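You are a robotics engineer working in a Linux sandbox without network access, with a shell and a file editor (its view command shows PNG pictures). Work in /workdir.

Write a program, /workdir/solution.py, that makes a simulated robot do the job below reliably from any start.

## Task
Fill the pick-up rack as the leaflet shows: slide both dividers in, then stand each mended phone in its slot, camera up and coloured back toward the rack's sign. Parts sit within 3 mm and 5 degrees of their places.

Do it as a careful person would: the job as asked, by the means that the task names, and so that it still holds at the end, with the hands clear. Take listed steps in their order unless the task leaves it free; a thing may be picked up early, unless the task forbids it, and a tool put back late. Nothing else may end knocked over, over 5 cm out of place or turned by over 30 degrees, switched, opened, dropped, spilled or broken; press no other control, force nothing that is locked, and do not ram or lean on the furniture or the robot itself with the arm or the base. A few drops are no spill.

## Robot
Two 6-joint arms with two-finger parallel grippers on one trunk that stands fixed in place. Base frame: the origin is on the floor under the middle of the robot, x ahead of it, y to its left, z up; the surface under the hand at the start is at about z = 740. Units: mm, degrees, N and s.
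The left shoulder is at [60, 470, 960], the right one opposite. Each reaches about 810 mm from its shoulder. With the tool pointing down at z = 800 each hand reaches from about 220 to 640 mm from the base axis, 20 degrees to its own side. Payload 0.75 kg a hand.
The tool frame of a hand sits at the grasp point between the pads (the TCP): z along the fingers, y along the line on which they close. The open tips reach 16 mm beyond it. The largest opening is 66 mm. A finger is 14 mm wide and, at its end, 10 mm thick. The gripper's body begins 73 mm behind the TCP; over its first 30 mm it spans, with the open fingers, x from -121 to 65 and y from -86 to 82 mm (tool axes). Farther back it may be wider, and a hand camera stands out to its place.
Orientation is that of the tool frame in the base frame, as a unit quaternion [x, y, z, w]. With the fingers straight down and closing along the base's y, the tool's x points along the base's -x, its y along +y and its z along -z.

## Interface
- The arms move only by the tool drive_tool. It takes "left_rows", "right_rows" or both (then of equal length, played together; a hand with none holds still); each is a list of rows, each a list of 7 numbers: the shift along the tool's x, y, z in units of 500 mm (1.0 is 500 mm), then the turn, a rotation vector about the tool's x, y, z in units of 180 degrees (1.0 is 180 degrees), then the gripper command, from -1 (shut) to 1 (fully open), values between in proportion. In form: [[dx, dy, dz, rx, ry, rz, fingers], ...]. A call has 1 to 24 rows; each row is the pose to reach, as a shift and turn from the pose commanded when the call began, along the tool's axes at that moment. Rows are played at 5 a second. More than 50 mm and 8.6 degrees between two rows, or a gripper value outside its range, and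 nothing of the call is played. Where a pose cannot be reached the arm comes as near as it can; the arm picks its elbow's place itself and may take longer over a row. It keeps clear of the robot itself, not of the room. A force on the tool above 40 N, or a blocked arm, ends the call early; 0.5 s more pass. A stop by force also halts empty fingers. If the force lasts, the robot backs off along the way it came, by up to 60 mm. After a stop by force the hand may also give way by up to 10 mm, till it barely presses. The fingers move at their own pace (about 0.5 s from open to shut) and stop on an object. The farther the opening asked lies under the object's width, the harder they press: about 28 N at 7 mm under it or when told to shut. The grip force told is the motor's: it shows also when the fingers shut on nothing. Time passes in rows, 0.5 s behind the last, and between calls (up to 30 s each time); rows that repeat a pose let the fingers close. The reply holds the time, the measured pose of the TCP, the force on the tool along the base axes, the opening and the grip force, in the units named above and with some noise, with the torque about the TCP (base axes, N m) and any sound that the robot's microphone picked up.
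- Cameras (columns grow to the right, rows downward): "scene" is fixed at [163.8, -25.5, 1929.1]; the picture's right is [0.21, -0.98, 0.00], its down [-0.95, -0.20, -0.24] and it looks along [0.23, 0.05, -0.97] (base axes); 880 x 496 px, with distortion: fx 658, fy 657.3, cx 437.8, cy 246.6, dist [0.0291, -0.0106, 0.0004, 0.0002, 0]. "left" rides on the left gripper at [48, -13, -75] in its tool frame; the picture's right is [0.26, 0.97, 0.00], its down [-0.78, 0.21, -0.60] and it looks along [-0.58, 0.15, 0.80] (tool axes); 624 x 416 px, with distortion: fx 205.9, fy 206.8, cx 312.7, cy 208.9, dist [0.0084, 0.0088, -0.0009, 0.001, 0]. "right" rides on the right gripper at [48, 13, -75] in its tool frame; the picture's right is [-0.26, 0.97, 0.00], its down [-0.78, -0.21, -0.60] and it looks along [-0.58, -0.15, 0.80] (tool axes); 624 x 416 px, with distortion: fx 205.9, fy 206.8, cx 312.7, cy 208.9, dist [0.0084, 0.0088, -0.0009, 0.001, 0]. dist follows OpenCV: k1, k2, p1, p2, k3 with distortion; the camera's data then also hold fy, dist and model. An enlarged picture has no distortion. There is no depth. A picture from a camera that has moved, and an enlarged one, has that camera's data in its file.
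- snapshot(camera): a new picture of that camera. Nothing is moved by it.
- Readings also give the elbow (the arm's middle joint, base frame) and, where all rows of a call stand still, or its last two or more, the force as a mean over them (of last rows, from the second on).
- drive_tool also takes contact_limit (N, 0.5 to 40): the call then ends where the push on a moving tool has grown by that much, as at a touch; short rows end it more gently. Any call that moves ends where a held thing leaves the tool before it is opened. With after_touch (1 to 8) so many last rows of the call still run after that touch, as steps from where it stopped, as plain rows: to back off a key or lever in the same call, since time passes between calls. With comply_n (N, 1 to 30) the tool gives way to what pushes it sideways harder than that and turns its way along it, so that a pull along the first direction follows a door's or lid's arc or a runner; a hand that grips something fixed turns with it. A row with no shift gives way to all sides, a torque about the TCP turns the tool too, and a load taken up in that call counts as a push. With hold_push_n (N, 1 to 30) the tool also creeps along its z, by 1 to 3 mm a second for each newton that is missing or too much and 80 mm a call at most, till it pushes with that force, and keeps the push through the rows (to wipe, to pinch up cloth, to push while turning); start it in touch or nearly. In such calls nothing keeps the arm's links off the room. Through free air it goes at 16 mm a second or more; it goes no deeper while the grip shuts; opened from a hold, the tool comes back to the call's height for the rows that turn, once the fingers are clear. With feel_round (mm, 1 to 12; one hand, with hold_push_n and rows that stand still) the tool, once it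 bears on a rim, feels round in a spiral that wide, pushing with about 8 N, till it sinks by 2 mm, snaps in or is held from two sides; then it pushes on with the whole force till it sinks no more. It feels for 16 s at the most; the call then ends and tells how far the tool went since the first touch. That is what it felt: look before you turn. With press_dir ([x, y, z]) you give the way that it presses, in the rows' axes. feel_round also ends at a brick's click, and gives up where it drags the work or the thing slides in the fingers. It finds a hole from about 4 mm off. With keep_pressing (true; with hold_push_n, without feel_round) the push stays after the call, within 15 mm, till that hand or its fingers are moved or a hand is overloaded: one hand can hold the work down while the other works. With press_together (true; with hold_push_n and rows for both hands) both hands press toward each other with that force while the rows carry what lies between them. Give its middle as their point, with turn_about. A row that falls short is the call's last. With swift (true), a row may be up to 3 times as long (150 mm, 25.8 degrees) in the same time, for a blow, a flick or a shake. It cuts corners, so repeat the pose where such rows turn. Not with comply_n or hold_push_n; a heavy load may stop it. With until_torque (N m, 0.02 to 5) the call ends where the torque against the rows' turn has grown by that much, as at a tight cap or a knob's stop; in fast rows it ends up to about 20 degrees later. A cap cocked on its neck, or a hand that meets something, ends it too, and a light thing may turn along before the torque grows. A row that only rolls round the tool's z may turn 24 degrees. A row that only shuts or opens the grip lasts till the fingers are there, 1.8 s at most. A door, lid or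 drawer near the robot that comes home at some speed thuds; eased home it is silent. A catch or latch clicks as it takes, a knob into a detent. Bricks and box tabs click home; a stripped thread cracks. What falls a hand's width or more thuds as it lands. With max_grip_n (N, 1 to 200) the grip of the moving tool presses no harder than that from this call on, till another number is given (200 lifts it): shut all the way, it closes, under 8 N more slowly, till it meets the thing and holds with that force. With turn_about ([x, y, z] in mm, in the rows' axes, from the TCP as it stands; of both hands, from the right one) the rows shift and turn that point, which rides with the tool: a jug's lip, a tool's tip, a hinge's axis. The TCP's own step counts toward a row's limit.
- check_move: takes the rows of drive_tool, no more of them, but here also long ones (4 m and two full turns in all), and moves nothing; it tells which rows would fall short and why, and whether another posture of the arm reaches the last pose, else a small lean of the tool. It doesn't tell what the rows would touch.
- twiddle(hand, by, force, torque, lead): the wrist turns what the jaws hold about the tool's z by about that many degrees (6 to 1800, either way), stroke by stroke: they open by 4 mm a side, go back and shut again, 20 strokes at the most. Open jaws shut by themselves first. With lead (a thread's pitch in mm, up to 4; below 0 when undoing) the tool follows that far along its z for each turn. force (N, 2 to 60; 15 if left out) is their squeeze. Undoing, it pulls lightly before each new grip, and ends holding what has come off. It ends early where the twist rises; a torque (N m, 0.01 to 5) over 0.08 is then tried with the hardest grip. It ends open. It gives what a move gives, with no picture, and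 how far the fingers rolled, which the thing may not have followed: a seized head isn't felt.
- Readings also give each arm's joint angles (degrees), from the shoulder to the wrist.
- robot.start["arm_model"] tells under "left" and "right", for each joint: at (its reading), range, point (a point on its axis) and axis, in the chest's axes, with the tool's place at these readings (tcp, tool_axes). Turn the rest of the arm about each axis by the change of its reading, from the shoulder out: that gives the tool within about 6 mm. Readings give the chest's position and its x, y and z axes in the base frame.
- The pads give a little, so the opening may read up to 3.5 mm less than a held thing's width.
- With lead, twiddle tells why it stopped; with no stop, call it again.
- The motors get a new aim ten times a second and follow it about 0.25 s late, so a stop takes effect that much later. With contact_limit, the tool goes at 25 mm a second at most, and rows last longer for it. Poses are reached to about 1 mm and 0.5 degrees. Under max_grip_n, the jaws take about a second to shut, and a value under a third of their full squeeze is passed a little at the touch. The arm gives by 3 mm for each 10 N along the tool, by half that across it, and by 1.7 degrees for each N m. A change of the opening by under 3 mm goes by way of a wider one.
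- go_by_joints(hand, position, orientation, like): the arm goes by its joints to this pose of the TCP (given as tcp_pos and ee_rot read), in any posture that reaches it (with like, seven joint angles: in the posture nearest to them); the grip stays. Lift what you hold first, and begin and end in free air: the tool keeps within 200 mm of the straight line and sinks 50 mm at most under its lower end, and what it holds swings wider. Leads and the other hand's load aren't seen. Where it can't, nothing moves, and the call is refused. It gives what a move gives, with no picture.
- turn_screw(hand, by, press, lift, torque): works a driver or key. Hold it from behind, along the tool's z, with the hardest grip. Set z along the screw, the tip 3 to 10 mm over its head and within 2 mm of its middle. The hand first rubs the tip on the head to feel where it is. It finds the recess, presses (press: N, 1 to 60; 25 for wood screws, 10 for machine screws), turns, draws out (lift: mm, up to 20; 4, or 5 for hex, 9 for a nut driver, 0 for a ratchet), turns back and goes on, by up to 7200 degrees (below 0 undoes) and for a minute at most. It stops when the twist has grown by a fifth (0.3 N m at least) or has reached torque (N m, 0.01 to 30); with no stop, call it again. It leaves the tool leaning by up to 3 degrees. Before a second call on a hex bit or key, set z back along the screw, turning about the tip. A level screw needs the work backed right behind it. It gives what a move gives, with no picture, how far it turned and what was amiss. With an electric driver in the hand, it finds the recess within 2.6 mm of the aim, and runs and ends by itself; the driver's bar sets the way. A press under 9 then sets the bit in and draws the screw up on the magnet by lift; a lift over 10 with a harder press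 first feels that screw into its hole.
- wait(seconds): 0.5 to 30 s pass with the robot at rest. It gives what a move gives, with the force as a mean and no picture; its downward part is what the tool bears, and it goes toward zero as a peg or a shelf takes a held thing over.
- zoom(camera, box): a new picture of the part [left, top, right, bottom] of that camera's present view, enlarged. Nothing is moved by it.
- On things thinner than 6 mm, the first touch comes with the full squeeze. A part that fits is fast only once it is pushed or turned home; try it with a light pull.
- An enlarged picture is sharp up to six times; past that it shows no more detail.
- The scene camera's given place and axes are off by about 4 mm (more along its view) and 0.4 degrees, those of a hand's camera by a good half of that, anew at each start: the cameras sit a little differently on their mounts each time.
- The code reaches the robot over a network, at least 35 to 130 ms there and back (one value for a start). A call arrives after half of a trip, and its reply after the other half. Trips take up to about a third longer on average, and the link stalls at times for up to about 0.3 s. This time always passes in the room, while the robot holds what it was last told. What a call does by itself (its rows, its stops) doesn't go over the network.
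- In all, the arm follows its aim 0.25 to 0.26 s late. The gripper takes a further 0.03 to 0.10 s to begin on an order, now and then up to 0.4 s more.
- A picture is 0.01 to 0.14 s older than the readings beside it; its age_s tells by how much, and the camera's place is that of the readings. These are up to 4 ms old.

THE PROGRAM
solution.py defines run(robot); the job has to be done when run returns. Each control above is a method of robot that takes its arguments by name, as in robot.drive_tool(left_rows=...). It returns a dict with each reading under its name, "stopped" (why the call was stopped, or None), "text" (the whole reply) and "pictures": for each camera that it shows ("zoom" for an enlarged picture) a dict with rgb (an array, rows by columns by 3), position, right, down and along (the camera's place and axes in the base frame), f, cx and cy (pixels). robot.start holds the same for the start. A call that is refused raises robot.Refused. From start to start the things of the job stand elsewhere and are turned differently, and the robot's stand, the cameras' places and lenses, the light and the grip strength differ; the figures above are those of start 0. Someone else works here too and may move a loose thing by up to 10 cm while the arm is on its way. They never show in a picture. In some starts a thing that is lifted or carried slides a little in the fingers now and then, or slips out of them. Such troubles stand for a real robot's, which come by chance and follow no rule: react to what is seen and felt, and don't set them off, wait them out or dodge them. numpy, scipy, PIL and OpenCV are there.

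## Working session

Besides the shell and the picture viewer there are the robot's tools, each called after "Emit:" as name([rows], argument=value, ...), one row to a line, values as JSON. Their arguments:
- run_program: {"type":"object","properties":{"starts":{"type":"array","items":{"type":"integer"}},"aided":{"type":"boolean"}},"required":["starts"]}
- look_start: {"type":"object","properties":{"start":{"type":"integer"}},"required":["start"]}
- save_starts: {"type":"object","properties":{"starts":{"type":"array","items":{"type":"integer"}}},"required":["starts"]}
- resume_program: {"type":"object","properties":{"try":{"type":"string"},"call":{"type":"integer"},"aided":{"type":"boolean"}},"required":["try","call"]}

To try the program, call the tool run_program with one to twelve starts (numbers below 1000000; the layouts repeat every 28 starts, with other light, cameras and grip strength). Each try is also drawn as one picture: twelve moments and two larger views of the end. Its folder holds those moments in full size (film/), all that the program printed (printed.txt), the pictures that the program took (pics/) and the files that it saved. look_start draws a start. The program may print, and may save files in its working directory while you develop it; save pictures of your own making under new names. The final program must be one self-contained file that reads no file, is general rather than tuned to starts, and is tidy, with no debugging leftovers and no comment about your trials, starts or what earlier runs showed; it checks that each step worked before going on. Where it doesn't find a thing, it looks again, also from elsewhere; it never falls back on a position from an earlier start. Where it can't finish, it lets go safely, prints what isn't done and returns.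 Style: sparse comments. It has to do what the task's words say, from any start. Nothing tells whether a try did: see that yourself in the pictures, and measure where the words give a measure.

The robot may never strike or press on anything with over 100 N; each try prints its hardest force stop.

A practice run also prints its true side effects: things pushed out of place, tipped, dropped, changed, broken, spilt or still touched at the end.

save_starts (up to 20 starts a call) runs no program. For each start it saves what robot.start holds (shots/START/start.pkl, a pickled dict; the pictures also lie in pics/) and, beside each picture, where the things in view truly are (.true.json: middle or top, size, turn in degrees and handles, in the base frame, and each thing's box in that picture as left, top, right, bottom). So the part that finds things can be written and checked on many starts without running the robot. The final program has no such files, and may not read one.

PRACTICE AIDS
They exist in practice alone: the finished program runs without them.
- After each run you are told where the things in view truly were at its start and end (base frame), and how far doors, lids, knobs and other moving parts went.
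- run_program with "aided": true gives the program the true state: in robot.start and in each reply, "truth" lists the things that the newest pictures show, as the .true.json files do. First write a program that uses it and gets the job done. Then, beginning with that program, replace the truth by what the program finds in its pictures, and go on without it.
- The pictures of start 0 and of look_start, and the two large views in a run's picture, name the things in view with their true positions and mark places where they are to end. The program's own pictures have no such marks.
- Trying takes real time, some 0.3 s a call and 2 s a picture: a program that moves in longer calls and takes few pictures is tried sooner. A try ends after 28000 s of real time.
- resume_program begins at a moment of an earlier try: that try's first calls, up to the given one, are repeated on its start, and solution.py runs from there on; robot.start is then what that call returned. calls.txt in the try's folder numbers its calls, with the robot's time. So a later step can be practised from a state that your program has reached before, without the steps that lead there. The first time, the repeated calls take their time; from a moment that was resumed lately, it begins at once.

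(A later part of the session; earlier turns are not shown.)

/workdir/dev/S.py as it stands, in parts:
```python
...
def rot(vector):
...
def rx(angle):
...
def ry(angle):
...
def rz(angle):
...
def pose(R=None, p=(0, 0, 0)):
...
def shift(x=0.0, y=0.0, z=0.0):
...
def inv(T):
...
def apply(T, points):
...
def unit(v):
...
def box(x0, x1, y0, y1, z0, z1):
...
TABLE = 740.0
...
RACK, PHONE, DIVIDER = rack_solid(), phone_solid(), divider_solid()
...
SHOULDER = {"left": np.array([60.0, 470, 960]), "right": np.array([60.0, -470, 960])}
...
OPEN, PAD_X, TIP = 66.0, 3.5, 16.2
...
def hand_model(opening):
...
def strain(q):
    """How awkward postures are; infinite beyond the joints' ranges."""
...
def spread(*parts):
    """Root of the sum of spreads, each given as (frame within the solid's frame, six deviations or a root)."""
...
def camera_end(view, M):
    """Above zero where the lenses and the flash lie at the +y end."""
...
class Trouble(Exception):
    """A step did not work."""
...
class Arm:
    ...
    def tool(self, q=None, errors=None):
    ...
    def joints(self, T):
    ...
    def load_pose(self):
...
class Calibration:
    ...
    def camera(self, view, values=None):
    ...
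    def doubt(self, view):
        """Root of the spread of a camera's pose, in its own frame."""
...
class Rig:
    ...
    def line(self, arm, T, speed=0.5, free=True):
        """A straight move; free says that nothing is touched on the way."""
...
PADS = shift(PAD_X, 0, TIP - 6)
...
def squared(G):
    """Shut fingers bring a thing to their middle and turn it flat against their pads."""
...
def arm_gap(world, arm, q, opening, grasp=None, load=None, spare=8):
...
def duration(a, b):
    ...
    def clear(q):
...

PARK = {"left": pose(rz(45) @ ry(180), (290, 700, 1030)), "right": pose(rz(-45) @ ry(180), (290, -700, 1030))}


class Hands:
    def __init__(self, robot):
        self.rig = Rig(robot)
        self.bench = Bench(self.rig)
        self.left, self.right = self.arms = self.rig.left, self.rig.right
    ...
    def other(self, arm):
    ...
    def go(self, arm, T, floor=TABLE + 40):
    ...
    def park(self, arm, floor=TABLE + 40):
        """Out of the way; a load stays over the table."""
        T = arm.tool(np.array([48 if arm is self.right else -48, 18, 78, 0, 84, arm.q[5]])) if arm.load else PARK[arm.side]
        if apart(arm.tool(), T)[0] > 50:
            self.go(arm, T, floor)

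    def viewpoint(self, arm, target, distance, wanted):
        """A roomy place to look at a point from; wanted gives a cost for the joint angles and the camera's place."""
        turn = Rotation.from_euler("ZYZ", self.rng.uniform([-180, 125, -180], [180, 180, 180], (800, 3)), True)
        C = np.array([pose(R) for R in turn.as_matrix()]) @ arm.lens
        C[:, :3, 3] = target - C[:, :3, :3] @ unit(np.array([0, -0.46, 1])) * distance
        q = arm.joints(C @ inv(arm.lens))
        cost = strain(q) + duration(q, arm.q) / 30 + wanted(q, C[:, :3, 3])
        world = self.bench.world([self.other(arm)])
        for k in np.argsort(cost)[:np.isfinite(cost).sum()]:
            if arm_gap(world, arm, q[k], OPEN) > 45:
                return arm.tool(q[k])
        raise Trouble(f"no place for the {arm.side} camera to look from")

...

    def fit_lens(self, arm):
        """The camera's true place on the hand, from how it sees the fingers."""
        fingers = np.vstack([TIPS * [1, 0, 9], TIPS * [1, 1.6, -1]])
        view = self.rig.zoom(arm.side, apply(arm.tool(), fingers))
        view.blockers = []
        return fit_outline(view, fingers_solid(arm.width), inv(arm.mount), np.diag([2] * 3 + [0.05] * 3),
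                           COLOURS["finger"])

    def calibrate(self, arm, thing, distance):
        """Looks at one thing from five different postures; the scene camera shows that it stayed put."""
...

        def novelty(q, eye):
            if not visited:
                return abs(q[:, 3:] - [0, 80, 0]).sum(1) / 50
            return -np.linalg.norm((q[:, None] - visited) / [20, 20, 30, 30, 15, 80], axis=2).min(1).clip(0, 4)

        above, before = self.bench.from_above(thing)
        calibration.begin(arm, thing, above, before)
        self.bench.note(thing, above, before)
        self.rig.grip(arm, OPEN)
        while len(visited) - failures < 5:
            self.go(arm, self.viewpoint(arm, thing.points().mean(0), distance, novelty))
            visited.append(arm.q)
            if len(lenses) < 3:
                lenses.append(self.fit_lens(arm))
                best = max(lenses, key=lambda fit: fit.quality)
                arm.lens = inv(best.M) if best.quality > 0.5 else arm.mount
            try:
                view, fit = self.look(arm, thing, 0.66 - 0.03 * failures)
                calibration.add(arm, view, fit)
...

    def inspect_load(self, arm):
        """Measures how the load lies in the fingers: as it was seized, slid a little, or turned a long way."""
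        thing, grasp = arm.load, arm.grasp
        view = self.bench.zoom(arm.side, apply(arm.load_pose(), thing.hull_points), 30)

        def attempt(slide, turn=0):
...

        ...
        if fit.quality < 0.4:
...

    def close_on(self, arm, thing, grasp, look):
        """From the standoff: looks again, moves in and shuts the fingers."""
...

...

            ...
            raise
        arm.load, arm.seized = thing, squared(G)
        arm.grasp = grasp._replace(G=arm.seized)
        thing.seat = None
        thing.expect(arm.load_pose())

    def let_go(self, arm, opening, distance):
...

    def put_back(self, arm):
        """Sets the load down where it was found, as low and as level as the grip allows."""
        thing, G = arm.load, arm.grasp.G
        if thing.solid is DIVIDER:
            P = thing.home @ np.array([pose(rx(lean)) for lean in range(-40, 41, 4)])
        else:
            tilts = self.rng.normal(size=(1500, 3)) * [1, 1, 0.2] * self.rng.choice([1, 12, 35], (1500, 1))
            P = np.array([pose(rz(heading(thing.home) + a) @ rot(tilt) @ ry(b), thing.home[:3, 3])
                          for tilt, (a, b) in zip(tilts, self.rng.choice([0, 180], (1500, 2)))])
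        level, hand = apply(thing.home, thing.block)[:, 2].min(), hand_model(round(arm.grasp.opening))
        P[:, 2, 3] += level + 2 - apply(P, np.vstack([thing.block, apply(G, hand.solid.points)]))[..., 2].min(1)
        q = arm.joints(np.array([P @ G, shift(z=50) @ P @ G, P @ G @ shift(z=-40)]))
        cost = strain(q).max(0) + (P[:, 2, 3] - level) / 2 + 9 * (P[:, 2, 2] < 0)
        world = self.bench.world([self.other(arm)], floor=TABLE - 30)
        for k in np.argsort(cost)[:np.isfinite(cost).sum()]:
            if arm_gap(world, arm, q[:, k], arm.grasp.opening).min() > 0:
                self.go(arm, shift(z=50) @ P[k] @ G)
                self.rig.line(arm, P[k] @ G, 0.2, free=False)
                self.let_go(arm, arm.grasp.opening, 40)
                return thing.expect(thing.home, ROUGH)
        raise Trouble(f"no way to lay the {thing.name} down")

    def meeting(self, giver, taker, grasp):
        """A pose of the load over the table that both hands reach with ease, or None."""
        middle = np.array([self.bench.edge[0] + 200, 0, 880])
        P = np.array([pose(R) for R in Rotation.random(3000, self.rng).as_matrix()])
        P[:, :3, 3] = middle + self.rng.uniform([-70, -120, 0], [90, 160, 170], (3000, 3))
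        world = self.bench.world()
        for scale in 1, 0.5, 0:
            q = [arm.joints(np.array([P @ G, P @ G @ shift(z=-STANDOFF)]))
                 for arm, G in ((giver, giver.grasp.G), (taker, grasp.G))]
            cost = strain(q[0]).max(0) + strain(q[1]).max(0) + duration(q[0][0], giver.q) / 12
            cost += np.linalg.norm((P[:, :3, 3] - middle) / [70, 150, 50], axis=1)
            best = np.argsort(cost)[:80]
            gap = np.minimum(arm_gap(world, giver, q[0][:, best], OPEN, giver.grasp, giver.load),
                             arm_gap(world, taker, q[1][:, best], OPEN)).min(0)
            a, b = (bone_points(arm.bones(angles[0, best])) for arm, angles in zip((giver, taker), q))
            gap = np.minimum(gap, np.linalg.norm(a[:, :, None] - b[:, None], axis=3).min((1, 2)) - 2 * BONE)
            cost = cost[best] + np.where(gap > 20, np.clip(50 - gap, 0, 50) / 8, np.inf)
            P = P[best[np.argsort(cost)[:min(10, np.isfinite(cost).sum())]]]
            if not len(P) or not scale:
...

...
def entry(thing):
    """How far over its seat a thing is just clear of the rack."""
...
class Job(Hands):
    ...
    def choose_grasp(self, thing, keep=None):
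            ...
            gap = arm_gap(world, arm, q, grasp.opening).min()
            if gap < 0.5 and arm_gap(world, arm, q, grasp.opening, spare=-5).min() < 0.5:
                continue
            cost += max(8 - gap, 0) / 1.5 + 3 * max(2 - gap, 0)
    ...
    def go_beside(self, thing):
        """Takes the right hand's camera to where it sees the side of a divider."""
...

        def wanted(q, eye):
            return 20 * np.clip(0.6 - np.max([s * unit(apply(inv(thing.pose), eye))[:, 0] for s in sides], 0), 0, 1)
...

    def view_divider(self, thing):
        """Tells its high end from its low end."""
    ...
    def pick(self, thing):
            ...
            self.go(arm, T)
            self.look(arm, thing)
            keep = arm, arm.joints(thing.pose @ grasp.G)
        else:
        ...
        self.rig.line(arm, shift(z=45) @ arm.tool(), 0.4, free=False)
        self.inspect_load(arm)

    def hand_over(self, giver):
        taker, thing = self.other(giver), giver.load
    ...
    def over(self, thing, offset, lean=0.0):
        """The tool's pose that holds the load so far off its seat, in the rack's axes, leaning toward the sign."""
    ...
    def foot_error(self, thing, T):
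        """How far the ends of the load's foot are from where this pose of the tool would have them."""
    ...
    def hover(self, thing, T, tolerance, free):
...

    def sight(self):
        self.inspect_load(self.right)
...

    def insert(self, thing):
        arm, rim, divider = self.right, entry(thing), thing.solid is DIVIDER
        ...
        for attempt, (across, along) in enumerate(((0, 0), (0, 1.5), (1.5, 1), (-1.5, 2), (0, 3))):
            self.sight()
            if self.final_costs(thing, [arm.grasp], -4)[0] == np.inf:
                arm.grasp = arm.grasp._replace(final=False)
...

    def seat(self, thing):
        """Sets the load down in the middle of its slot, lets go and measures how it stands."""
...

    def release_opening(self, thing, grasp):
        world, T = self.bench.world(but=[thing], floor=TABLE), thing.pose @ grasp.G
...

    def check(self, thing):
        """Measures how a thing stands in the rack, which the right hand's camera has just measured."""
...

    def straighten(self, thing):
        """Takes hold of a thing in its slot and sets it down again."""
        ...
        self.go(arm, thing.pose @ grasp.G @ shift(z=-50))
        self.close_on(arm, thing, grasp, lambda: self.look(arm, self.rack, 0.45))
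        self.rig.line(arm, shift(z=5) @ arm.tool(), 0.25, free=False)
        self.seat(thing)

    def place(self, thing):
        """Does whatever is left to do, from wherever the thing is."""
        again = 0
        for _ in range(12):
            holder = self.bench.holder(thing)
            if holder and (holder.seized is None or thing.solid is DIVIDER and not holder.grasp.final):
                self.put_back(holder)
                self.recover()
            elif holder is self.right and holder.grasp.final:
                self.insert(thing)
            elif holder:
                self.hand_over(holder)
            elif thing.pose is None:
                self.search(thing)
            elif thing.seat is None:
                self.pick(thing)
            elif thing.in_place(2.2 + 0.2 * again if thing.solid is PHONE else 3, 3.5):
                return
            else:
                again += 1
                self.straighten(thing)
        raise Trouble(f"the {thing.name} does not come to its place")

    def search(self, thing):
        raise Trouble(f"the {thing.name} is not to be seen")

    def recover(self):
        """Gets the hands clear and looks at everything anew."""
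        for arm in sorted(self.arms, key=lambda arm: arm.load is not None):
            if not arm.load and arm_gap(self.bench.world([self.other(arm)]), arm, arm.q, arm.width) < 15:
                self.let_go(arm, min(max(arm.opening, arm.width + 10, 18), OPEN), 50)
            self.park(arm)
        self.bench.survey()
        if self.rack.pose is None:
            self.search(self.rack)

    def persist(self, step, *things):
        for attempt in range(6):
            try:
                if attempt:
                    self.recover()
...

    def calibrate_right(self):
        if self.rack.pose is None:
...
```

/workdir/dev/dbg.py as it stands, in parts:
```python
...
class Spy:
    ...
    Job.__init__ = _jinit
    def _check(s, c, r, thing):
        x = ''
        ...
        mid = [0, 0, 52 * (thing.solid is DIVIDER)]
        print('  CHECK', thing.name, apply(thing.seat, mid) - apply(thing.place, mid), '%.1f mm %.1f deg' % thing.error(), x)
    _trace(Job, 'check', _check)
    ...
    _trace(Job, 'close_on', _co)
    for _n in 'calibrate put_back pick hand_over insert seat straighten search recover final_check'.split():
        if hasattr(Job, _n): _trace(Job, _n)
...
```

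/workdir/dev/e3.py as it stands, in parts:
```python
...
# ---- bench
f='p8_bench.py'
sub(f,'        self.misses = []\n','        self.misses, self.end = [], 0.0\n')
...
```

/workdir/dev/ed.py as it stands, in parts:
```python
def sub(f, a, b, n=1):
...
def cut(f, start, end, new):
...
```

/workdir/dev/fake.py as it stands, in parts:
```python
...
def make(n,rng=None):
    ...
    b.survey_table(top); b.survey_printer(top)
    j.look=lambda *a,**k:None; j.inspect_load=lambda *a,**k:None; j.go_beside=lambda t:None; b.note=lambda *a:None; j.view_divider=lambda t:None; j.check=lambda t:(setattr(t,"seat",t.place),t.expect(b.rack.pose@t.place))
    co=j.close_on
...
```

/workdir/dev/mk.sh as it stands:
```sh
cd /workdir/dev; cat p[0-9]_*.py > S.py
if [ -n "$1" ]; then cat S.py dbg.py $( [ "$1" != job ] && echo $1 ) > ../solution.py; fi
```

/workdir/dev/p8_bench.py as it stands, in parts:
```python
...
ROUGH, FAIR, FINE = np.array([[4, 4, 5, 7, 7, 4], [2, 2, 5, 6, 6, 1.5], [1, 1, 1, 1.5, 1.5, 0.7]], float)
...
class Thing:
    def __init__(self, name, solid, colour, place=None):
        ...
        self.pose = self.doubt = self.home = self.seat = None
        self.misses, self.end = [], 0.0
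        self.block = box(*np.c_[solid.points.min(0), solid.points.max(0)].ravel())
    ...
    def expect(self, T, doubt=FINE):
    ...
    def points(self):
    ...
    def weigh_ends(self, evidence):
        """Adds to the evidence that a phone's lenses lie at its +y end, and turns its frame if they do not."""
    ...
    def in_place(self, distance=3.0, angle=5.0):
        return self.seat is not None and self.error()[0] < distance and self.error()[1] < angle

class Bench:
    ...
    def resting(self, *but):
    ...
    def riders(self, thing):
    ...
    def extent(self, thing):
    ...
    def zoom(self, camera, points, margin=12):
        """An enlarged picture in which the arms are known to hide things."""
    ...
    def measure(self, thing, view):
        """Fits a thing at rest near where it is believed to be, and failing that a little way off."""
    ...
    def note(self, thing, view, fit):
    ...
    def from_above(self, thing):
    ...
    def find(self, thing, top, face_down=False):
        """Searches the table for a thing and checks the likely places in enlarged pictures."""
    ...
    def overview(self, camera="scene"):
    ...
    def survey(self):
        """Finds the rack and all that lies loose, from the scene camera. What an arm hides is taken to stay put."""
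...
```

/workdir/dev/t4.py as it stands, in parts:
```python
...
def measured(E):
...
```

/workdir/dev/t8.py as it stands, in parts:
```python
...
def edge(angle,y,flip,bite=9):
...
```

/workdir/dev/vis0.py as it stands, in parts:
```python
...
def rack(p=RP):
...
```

```bash
cd /workdir/dev; cat > e4.py <<'EOF'
from ed import *
f='p9_job.py'
sub(f,'''ry(180), (290, -700, 1030))}
''','''ry(180), (290, -700, 1030))}
CARRY = {"left": [-48, 18, 78, 0, 84], "right": [62, 35, 55, 0, 85]}


def cheapest(costs, fits):
    return next((k for k in np.argsort(costs)[:np.isfinite(costs).sum()] if fits(k)), None)
''')
sub(f,'T = arm.tool(np.array([48 if arm is self.right else -48, 18, 78, 0, 84, arm.q[5]])) if arm.load else PARK[arm.side]','T = arm.tool(np.r_[CARRY[arm.side], arm.q[5]]) if arm.load else PARK[arm.side]')
cut(f,'    def viewpoint(','    def fit_lens(','''    def go_to_view(self, arm, target, distance, wanted):
        """Takes a camera to a roomy place to see a point from; wanted rates joint angles and camera poses."""
        self.park(self.other(arm))
        turn = Rotation.from_euler("ZYZ", self.rng.uniform([-180, 125, -180], [180, 180, 180], (2000, 3)), True)
        C = np.array([pose(R) for R in turn.as_matrix()]) @ arm.lens
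        C[:, :3, 3] = target - C[:, :3, :3] @ unit(np.array([0, -0.46, 1])) * distance
        q, world = arm.joints(C @ inv(arm.lens)), self.bench.world([self.other(arm)])
        best = cheapest(strain(q) + duration(q, arm.q) / 30 + wanted(q, C),
                        lambda k: arm_gap(world, arm, q[k], OPEN) > 45)
        if best is None:
            raise Trouble(f"no place for the {arm.side} camera to look from")
        self.go(arm, arm.tool(q[best]))

    def look(self, arm, thing, least=0.55):
        """Measures a thing at rest with a hand's camera."""
        here = SimpleNamespace(camera=arm.side, q=arm.q, T=arm.tool() @ arm.lens)
        slack = np.linalg.norm(self.rig.calibration.doubt(here)[3:])
        view = self.bench.zoom(arm.side, self.bench.extent(thing), 14 + 9 * slack)
        fit = self.bench.measure(thing, view)
        if fit.quality < least:
            raise Trouble(f"the {thing.name} is not where it was")
        self.bench.note(thing, view, fit)
        return view, fit

''')
sub(f,'def novelty(q, eye):','def novelty(q, C):')
sub(f,'self.go(arm, self.viewpoint(arm, thing.points().mean(0), distance, novelty))','self.go_to_view(arm, thing.points().mean(0), distance, novelty)')
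cut(f,'    def inspect_load(','    def close_on(','''    def inspect_load(self, arm, free=True):
        """Measures how the load lies in the fingers: as it was seized, slid a little or, in free air, turned far."""
        thing, grasp = arm.load, arm.grasp
        view = self.bench.zoom(arm.side, apply(arm.load_pose(), thing.hull_points), 30)

        def attempt(slide, turn=0):
            G = arm.seized @ PADS @ pose(ry(turn)) @ inv(PADS)
            root = spread((G @ PADS, [1.2 * slide, 0.8, slide, 3.5 if grasp.width > 20 else 0.6, 1.3 * slide, 0.6]))
            return self.bench.fit(thing, view, view.T @ inv(arm.lens) @ inv(G), root)

        fit = still = attempt(1)
        slid = attempt(6)
        if slid.quality > max(still.quality + 0.04, 0.7 * still.quality + 0.25):
            fit = slid
        if fit.quality < 0.5 and free:
            view = self.bench.zoom(arm.side, apply(arm.tool(), box(-90, 90, -50, 50, -20, 120)))
            turned = max((attempt(7, turn) for turn in range(-80, 81, 20)), key=lambda fit: fit.quality)
            fit = turned if turned.quality > 0.6 else fit
        arm.askew = arm.askew + 1 if fit.quality < 0.35 else 0
        if arm.askew:
            raise Trouble(f"the {thing.name} lies askew in the {arm.side} hand")
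        arm.grasp = grasp._replace(G=inv(arm.lens @ fit.M))
        if fit is not still:
            arm.seized = arm.grasp.G
        thing.pose = arm.load_pose()

''')
sub(f,'arm.load, arm.seized = thing, squared(G)','arm.load, arm.seized, arm.askew = thing, squared(G), 0')
cut(f,'    def put_back(','    def meeting(','''    def put_back(self, arm):
        """Sets the load down where it was found or on an empty spot, as low and as level as the grip allows."""
        thing, G, opening = arm.load, arm.grasp.G, arm.grasp.opening
        level = apply(thing.home, thing.block)[:, 2].min()
        if thing.solid is DIVIDER:
            P = thing.home @ np.array([pose(rx(lean)) for lean in range(-40, 41, 4)])
        else:
            tilts = self.rng.normal(size=(3000, 3)) * [1, 1, 0] * self.rng.choice([1, 12, 35], (3000, 1))
            P = np.array([pose(rz(self.rng.uniform(0, 360)) @ rot(tilt) @ ry(self.rng.choice([0, 180])))
                          for tilt in tilts])
            P[:, :2, 3] = self.rng.choice([thing.home[:2, 3], *self.bench.spots], len(P))
            level = np.where((P[:, :2, 3] == thing.home[:2, 3]).all(1), level, TABLE)
        lowest = apply(P, np.vstack([thing.block, apply(G, hand_model(round(opening)).solid.points)]))[..., 2].min(1)
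        P[:, 2, 3] += level + 2 - lowest
        q = arm.joints(np.array([P @ G, shift(z=50) @ P @ G, P @ G @ shift(z=-40)]))
        cost = strain(q).max(0) + (P[:, 2, 3] - level) / 2 + 9 * (P[:, 2, 2] < 0)
        cost += np.linalg.norm(P[:, :2, 3] - thing.home[:2, 3], axis=1) / 60
        world = self.bench.world([self.other(arm)], floor=TABLE - 30)
        best = cheapest(cost, lambda k: arm_gap(world, arm, q[:, k], opening).min() > 0)
        if best is None:
            raise Trouble(f"no way to lay the {thing.name} down")
        self.go(arm, shift(z=50) @ P[best] @ G)
        self.rig.line(arm, P[best] @ G, 0.2, free=False)
        thing.expect(None)
        self.let_go(arm, opening, 40)

    def in_the_air(self):
        """Many poses of a load over the middle of the table, and how far each is from the best place."""
        P = np.array([pose(R) for R in Rotation.random(3000, self.rng).as_matrix()])
        middle = np.array([self.bench.edge[0] + 200, 0, 880])
        P[:, :3, 3] = middle + self.rng.uniform([-70, -120, 0], [90, 160, 170], (3000, 3))
        return P, middle

    def show(self, arm):
        """Holds a phone's back up to the scene camera to tell which end has the lenses."""
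        self.park(self.other(arm))
        thing, P, world = arm.load, self.in_the_air()[0], self.bench.world([self.other(arm)])
        q = arm.joints(P @ arm.grasp.G)
        eye = unit(self.rig.cameras["scene"].T[:3, 3] - P[:, :3, 3])
        best = cheapest(strain(q) + duration(q, arm.q) / 20 + 15 * (1 - (P[:, :3, 2] * eye).sum(1)),
                        lambda k: arm_gap(world, arm, q[k], OPEN, arm.grasp, thing) > 30)
        if best is None:
            raise Trouble(f"no way to show the {thing.name}")
        self.go(arm, arm.tool(q[best]))
        self.inspect_load(arm)
        thing.expect(arm.load_pose(), ROUGH)
        view, fit = self.bench.from_above(thing)
        turn = thing.weigh_ends(camera_end(view, fit.M))
        arm.seized, arm.grasp = turn @ arm.seized, arm.grasp._replace(G=turn @ arm.grasp.G)
        thing.end += 0.4

''')
sub(f,'''        middle = np.array([self.bench.edge[0] + 200, 0, 880])
        P = np.array([pose(R) for R in Rotation.random(3000, self.rng).as_matrix()])
        P[:, :3, 3] = middle + self.rng.uniform([-70, -120, 0], [90, 160, 170], (3000, 3))
        world = self.bench.world()
''','''        (P, middle), world = self.in_the_air(), self.bench.world()
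''')
sub(f,'"""Many poses of a load over the middle of the table, and how far each is from the best place."""','"""Many poses of a load over the table, and the place that is best for it."""')
sub(f,'''            if gap < 0.5 and arm_gap(world, arm, q, grasp.opening, spare=-5).min() < 0.5:
''','''            if gap < 0.5 and arm_gap(world, arm, q, grasp.opening, spare=-5).min() < (-2.5 if keep else -6):
''')
cut(f,'        def wanted(q, eye):','    def view_divider','''        def wanted(q, C):
            across = unit(apply(inv(thing.pose), C[:, :3, 3]))[:, 0]
            return 20 * np.clip(0.6 - np.max([side * across for side in sides], 0), 0, 1)

        self.go_to_view(self.right, thing.points().mean(0), 240, wanted)

    def go_in_front(self, aside):
        """Takes the right hand's camera to where it sees the phones' backs, with the rack across the picture."""
        middle = self.rack.pose @ shift(z=95)

        def wanted(q, C):
            C = inv(middle) @ C
            return 12 * np.linalg.norm(unit(C[:, :3, 3]) - [aside, -0.5, 0.85], axis=1) + 6 * abs(C[:, 0, 1])

        self.go_to_view(self.right, middle[:3, 3], 255, wanted)

''')
sub(f,'''            self.look(arm, thing)
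            keep =''','''            view, fit = self.look(arm, thing)
            if thing.solid is PHONE:
                thing.weigh_ends(camera_end(view, fit.M))
            keep =''')
cut(f,'    def sight(self):','    def insert(','')
sub(f,'''            self.sight()
            if self.final_costs''','''            self.inspect_load(arm)
            self.look(arm, self.rack, 0.4)
            if self.final_costs''')
cut(f,'    def seat(self, thing):','    def release_opening','''    def seat(self, thing, inspect=True):
        """Sets the load down in the middle of its slot, lets go and measures how it stands."""
        arm, phone = self.right, thing.solid is PHONE

        def error():
            return self.foot_error(thing, self.over(thing, (0, 0, 0))).mean(0)

        for attempt in range(4 if phone else 1):
            if phone:
                if inspect:
                    self.inspect_load(arm, free=False)
                self.look(arm, self.rack, 0.36)
                if (abs(error()[:2]) > [13, 6]).any():
                    raise Trouble(f"the {thing.name} seems to be beside its slot")
                if attempt and abs(error() / [0.9, 1.3, 4]).max() < 1 + 0.3 * attempt:
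                    break
                self.hover(thing, self.over(thing, (0, 0, 5)), [0.9, 1.5, 4], False)
            self.rig.line(arm, self.over(thing, (0, 0, -2.5)), 0.2, free=False)
        if error()[2] > 8:
            raise Trouble(f"the {thing.name} does not go home")
        thing.seat = inv(self.rack.pose) @ arm.load_pose()
        thing.expect(arm.load_pose())
        self.let_go(arm, self.release_opening(thing, arm.grasp), 45)
        self.review(thing)

''')
cut(f,'    def check(self, thing):','    def straighten(','''    def check(self, thing, view):
        """Measures how a thing stands, in a picture in which the rack has just been measured."""
        phone = thing.solid is PHONE
        standing = shift(*(thing.seat - thing.place)[:2, 3].clip([-10, -1], [10, 1]) * phone) @ thing.place
        play = (shift(y=-62.5), [3.5, 0.4, 1, 2.2, 1.2, 0.25]) if phone else (np.eye(4), [0.6, 1.2, 2, 0.6, 0.8, 0.4])
        fit = self.bench.fit(thing, view, self.rack.pose @ standing, spread(play))
        if fit.quality > 0.45:
            thing.expect(view.T @ fit.M)
            thing.seat, thing.checked = inv(self.rack.pose) @ thing.pose, True
        return fit.quality > 0.45

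    def review(self, *things):
        """Measures how these things stand in the rack, and the phones round them, which a hand may have brushed."""
        for thing in things:
            thing.checked = False
        for aside in 0, 0.35, -0.35:
            if things[0].solid is DIVIDER:
                self.go_beside(things[0])
            else:
                self.go_in_front(aside)
            view = self.look(self.right, self.rack, 0.4)[0]
            for thing in self.bench.riders(self.rack):
                if thing.solid is PHONE or thing in things:
                    self.check(thing, view)
            missing = [thing for thing in things if not thing.checked]
            if not missing:
                return
        for thing in missing:
            thing.pose = thing.seat = None
        raise Trouble(f"the {missing[0].name} does not stand in its slot")

''')
sub(f,'''lambda: self.look(arm, self.rack, 0.45))
        self.rig.line(arm, shift(z=5) @ arm.tool(), 0.25, free=False)
        self.seat(thing)''','''lambda: self.look(arm, self.rack, 0.36))
        self.rig.line(arm, shift(z=5) @ arm.tool(), 0.25, free=False)
        self.seat(thing, inspect=False)''')
cut(f,'    def place(self, thing):','    def persist(','''    def place(self, thing):
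        """Does whatever is left to do, from wherever the thing is."""
        again, phone = 0, thing.solid is PHONE
        for _ in range(16):
            holder = self.bench.holder(thing)
            if holder and (holder.askew > 1 or not phone and not holder.grasp.final):
                self.put_back(holder)
                self.recover()
            elif holder and phone and thing.end < 1:
                self.show(holder)
            elif holder is self.right and holder.grasp.final:
                self.insert(thing)
            elif holder:
                self.hand_over(holder)
            elif thing.pose is None:
                self.search(thing)
            elif thing.seat is None:
                self.pick(thing)
            elif not thing.checked:
                self.review(thing)
            elif thing.in_place(2.2 + 0.2 * again if phone else 3, 3.5):
                return
            else:
                again += 1
                self.straighten(thing)
        raise Trouble(f"the {thing.name} does not come to its place")

    def search(self, thing):
        """Looks for a thing on the table, also face down, then in its own slot, then with the hands' cameras."""
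        def found(camera):
            top = self.bench.overview(camera)
            return self.bench.find(thing, top) or thing.solid is PHONE and self.bench.find(thing, top, face_down=True)

        for arm in self.arms:
            self.park(arm)
        if found("scene"):
            return
        if thing.home is not None and not thing.sought:
            thing.seat, thing.pose, thing.sought = thing.place, self.rack.pose @ thing.place, True
            return self.review(thing)
        for arm, side in (self.right, -1), (self.left, 1):
            for x, y in () if arm.load else ((480, 120), (480, 400)):
                self.go_to_view(arm, np.array([x, side * y, TABLE]), 330, lambda q, C: 10 * C[:, 2, 2])
                if found(arm.side):
                    return
        raise Trouble(f"the {thing.name} is not to be seen")

    def back_off(self):
        """Draws a load straight out of the rack, and empty fingers straight back from what they are near."""
        for arm in sorted(self.arms, key=lambda arm: arm.load is not None):
            if arm.load:
                rise = self.over(arm.load, (0, 0, entry(arm.load) + 25))[:3, 3] - arm.tool()[:3, 3]
                if arm is self.right and np.linalg.norm(rise[:2]) < 80 and rise[2] > 5:
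                    self.rig.line(arm, shift(z=rise[2]) @ arm.tool(), 0.3, free=False)
            elif arm_gap(self.bench.world([self.other(arm)]), arm, arm.q, arm.width) < 15:
                self.let_go(arm, min(max(arm.opening, arm.width + 10, 18), OPEN), 50)
            self.park(arm)

    def recover(self):
        self.back_off()
        self.bench.survey()

''')
cut(f,'    def calibrate_right(self):',None,'''    def calibrate_on_best(self, arm):
        bright = [t for t in self.bench.resting() if t.solid is PHONE and t.colour != "black"]
        if arm is self.right and self.rack.pose is not None:
            self.calibrate(arm, self.rack, 300)
        elif bright:
            handy = [400, SHOULDER[arm.side][1] / 2]
            self.calibrate(arm, min(bright, key=lambda t: np.linalg.norm(t.pose[:2, 3] - handy)), 210)
        else:
            raise Trouble("no phone is to be seen")

    def prepare(self):
        for arm in self.right, self.left:
            self.park(arm, TABLE + 120)
        self.bench.survey()

    def reach(self, thing):
        return np.linalg.norm((self.rack.pose @ thing.place)[:2, 3] - SHOULDER["right"][:2])

    def work(self):
        self.persist(self.prepare)
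        for arm in self.right, self.left:
            self.persist(self.calibrate_on_best, arm)
        self.persist(self.bench.survey)
        if self.rack.pose is None:
            self.persist(self.search, self.rack)
        for _ in range(3):
            for group in [self.bench.dividers] + self.bench.rows:
                for thing in sorted(group, key=self.reach, reverse=True):
                    try:
                        if not thing.in_place(2.7, 4.5):
                            self.persist(self.place, thing)
                    except Trouble as trouble:
                        if thing.solid is DIVIDER:
                            raise
                        print(f"Leaving it for later: {trouble}.")
                        self.leave()
            if all(thing.in_place(2.7, 4.5) for thing in self.bench.dividers + self.bench.phones):
                break

    def leave(self):
        """Empties the hands and takes them clear."""
        try:
            self.persist(self.empty_hands)
        except Trouble as trouble:
            print(f"The hands are not clear: {trouble}.")

    def empty_hands(self):
        self.back_off()
        for arm in self.arms:
            if arm.load:
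                self.put_back(arm)
                self.recover()


def run(robot):
    job = Job(robot)
    try:
        job.work()
    except Trouble as trouble:
        print(f"Giving up: {trouble}.")
    job.leave()
    undone = [thing.name for thing in job.bench.dividers + job.bench.phones if not thing.in_place()]
    print("Not in place: " + ", ".join(undone) + "." if undone else "The rack is filled.")
''')
sub(f,'''        thing.seat = None
        thing.expect(arm.load_pose())
''','''        thing.seat, thing.checked, thing.sought = None, False, False
        thing.expect(arm.load_pose())
''')
f='p8_bench.py'
sub(f,'self.misses, self.end = [], 0.0','self.misses, self.end, self.checked, self.sought = [], 0.0, False, False')
sub(f,'return self.seat is not None and self.error()[0]','return self.checked and self.error()[0]')
f='dbg.py'
sub(f,'def _check(s, c, r, thing):','def _check(s, c, r, thing, view):')
sub(f,"print('  CHECK', thing.name,","print('  CHECK' if r else '  UNSEEN', thing.name,")
sub(f,"search recover final_check'","search recover review show'")
f='fake.py'
sub(f,'j.check=lambda t:(setattr(t,"seat",t.place),t.expect(b.rack.pose@t.place))','j.review=lambda t:(j.go_in_front(0),setattr(t,"seat",t.place),setattr(t,"checked",True),t.expect(b.rack.pose@t.place))')
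sub(f,'j.look=lambda *a,**k:None;','j.look=lambda *a,**k:(None,SimpleNamespace(M=None)); S.camera_end=lambda *a:2;')
EOF
python3 e4.py; sh mk.sh; python3 -m pyflakes S.py 2>/dev/null | head; (python3 t17.py 9 0 1 2 &  python3 t17.py 3 4 5 6; wait)
```

```text
3 0 0 1 1 1 1 1 1 1 1 2 rows 1985 calls 315 cpu 21
9 0 0 1 1 1 1 1 2 2 1 1 rows 2137 calls 343 cpu 33
4 0 0 2 1E 1 1 1 2 2 1 1 rows 2401 calls 399 cpu 32
0 0 0 1 1 1 1 1 1 1 1 1 rows 2577 calls 647 cpu 28
5 0 0 1 1 1 1 1 1 2 1 1 rows 2049 calls 318 cpu 30
1 0 0 1 1 1 1 1 1 2 1 1 rows 1992 calls 313 cpu 24
6 0 0 1 1 2 2 1 3 1 1 2 rows 2249 calls 376 cpu 30
2 0 0 1 1 1 1 1 3 2 2 1 rows 2311 calls 349 cpu 33
```

```bash
cd /workdir/dev; sh mk.sh job
```

```text
(no output)
```

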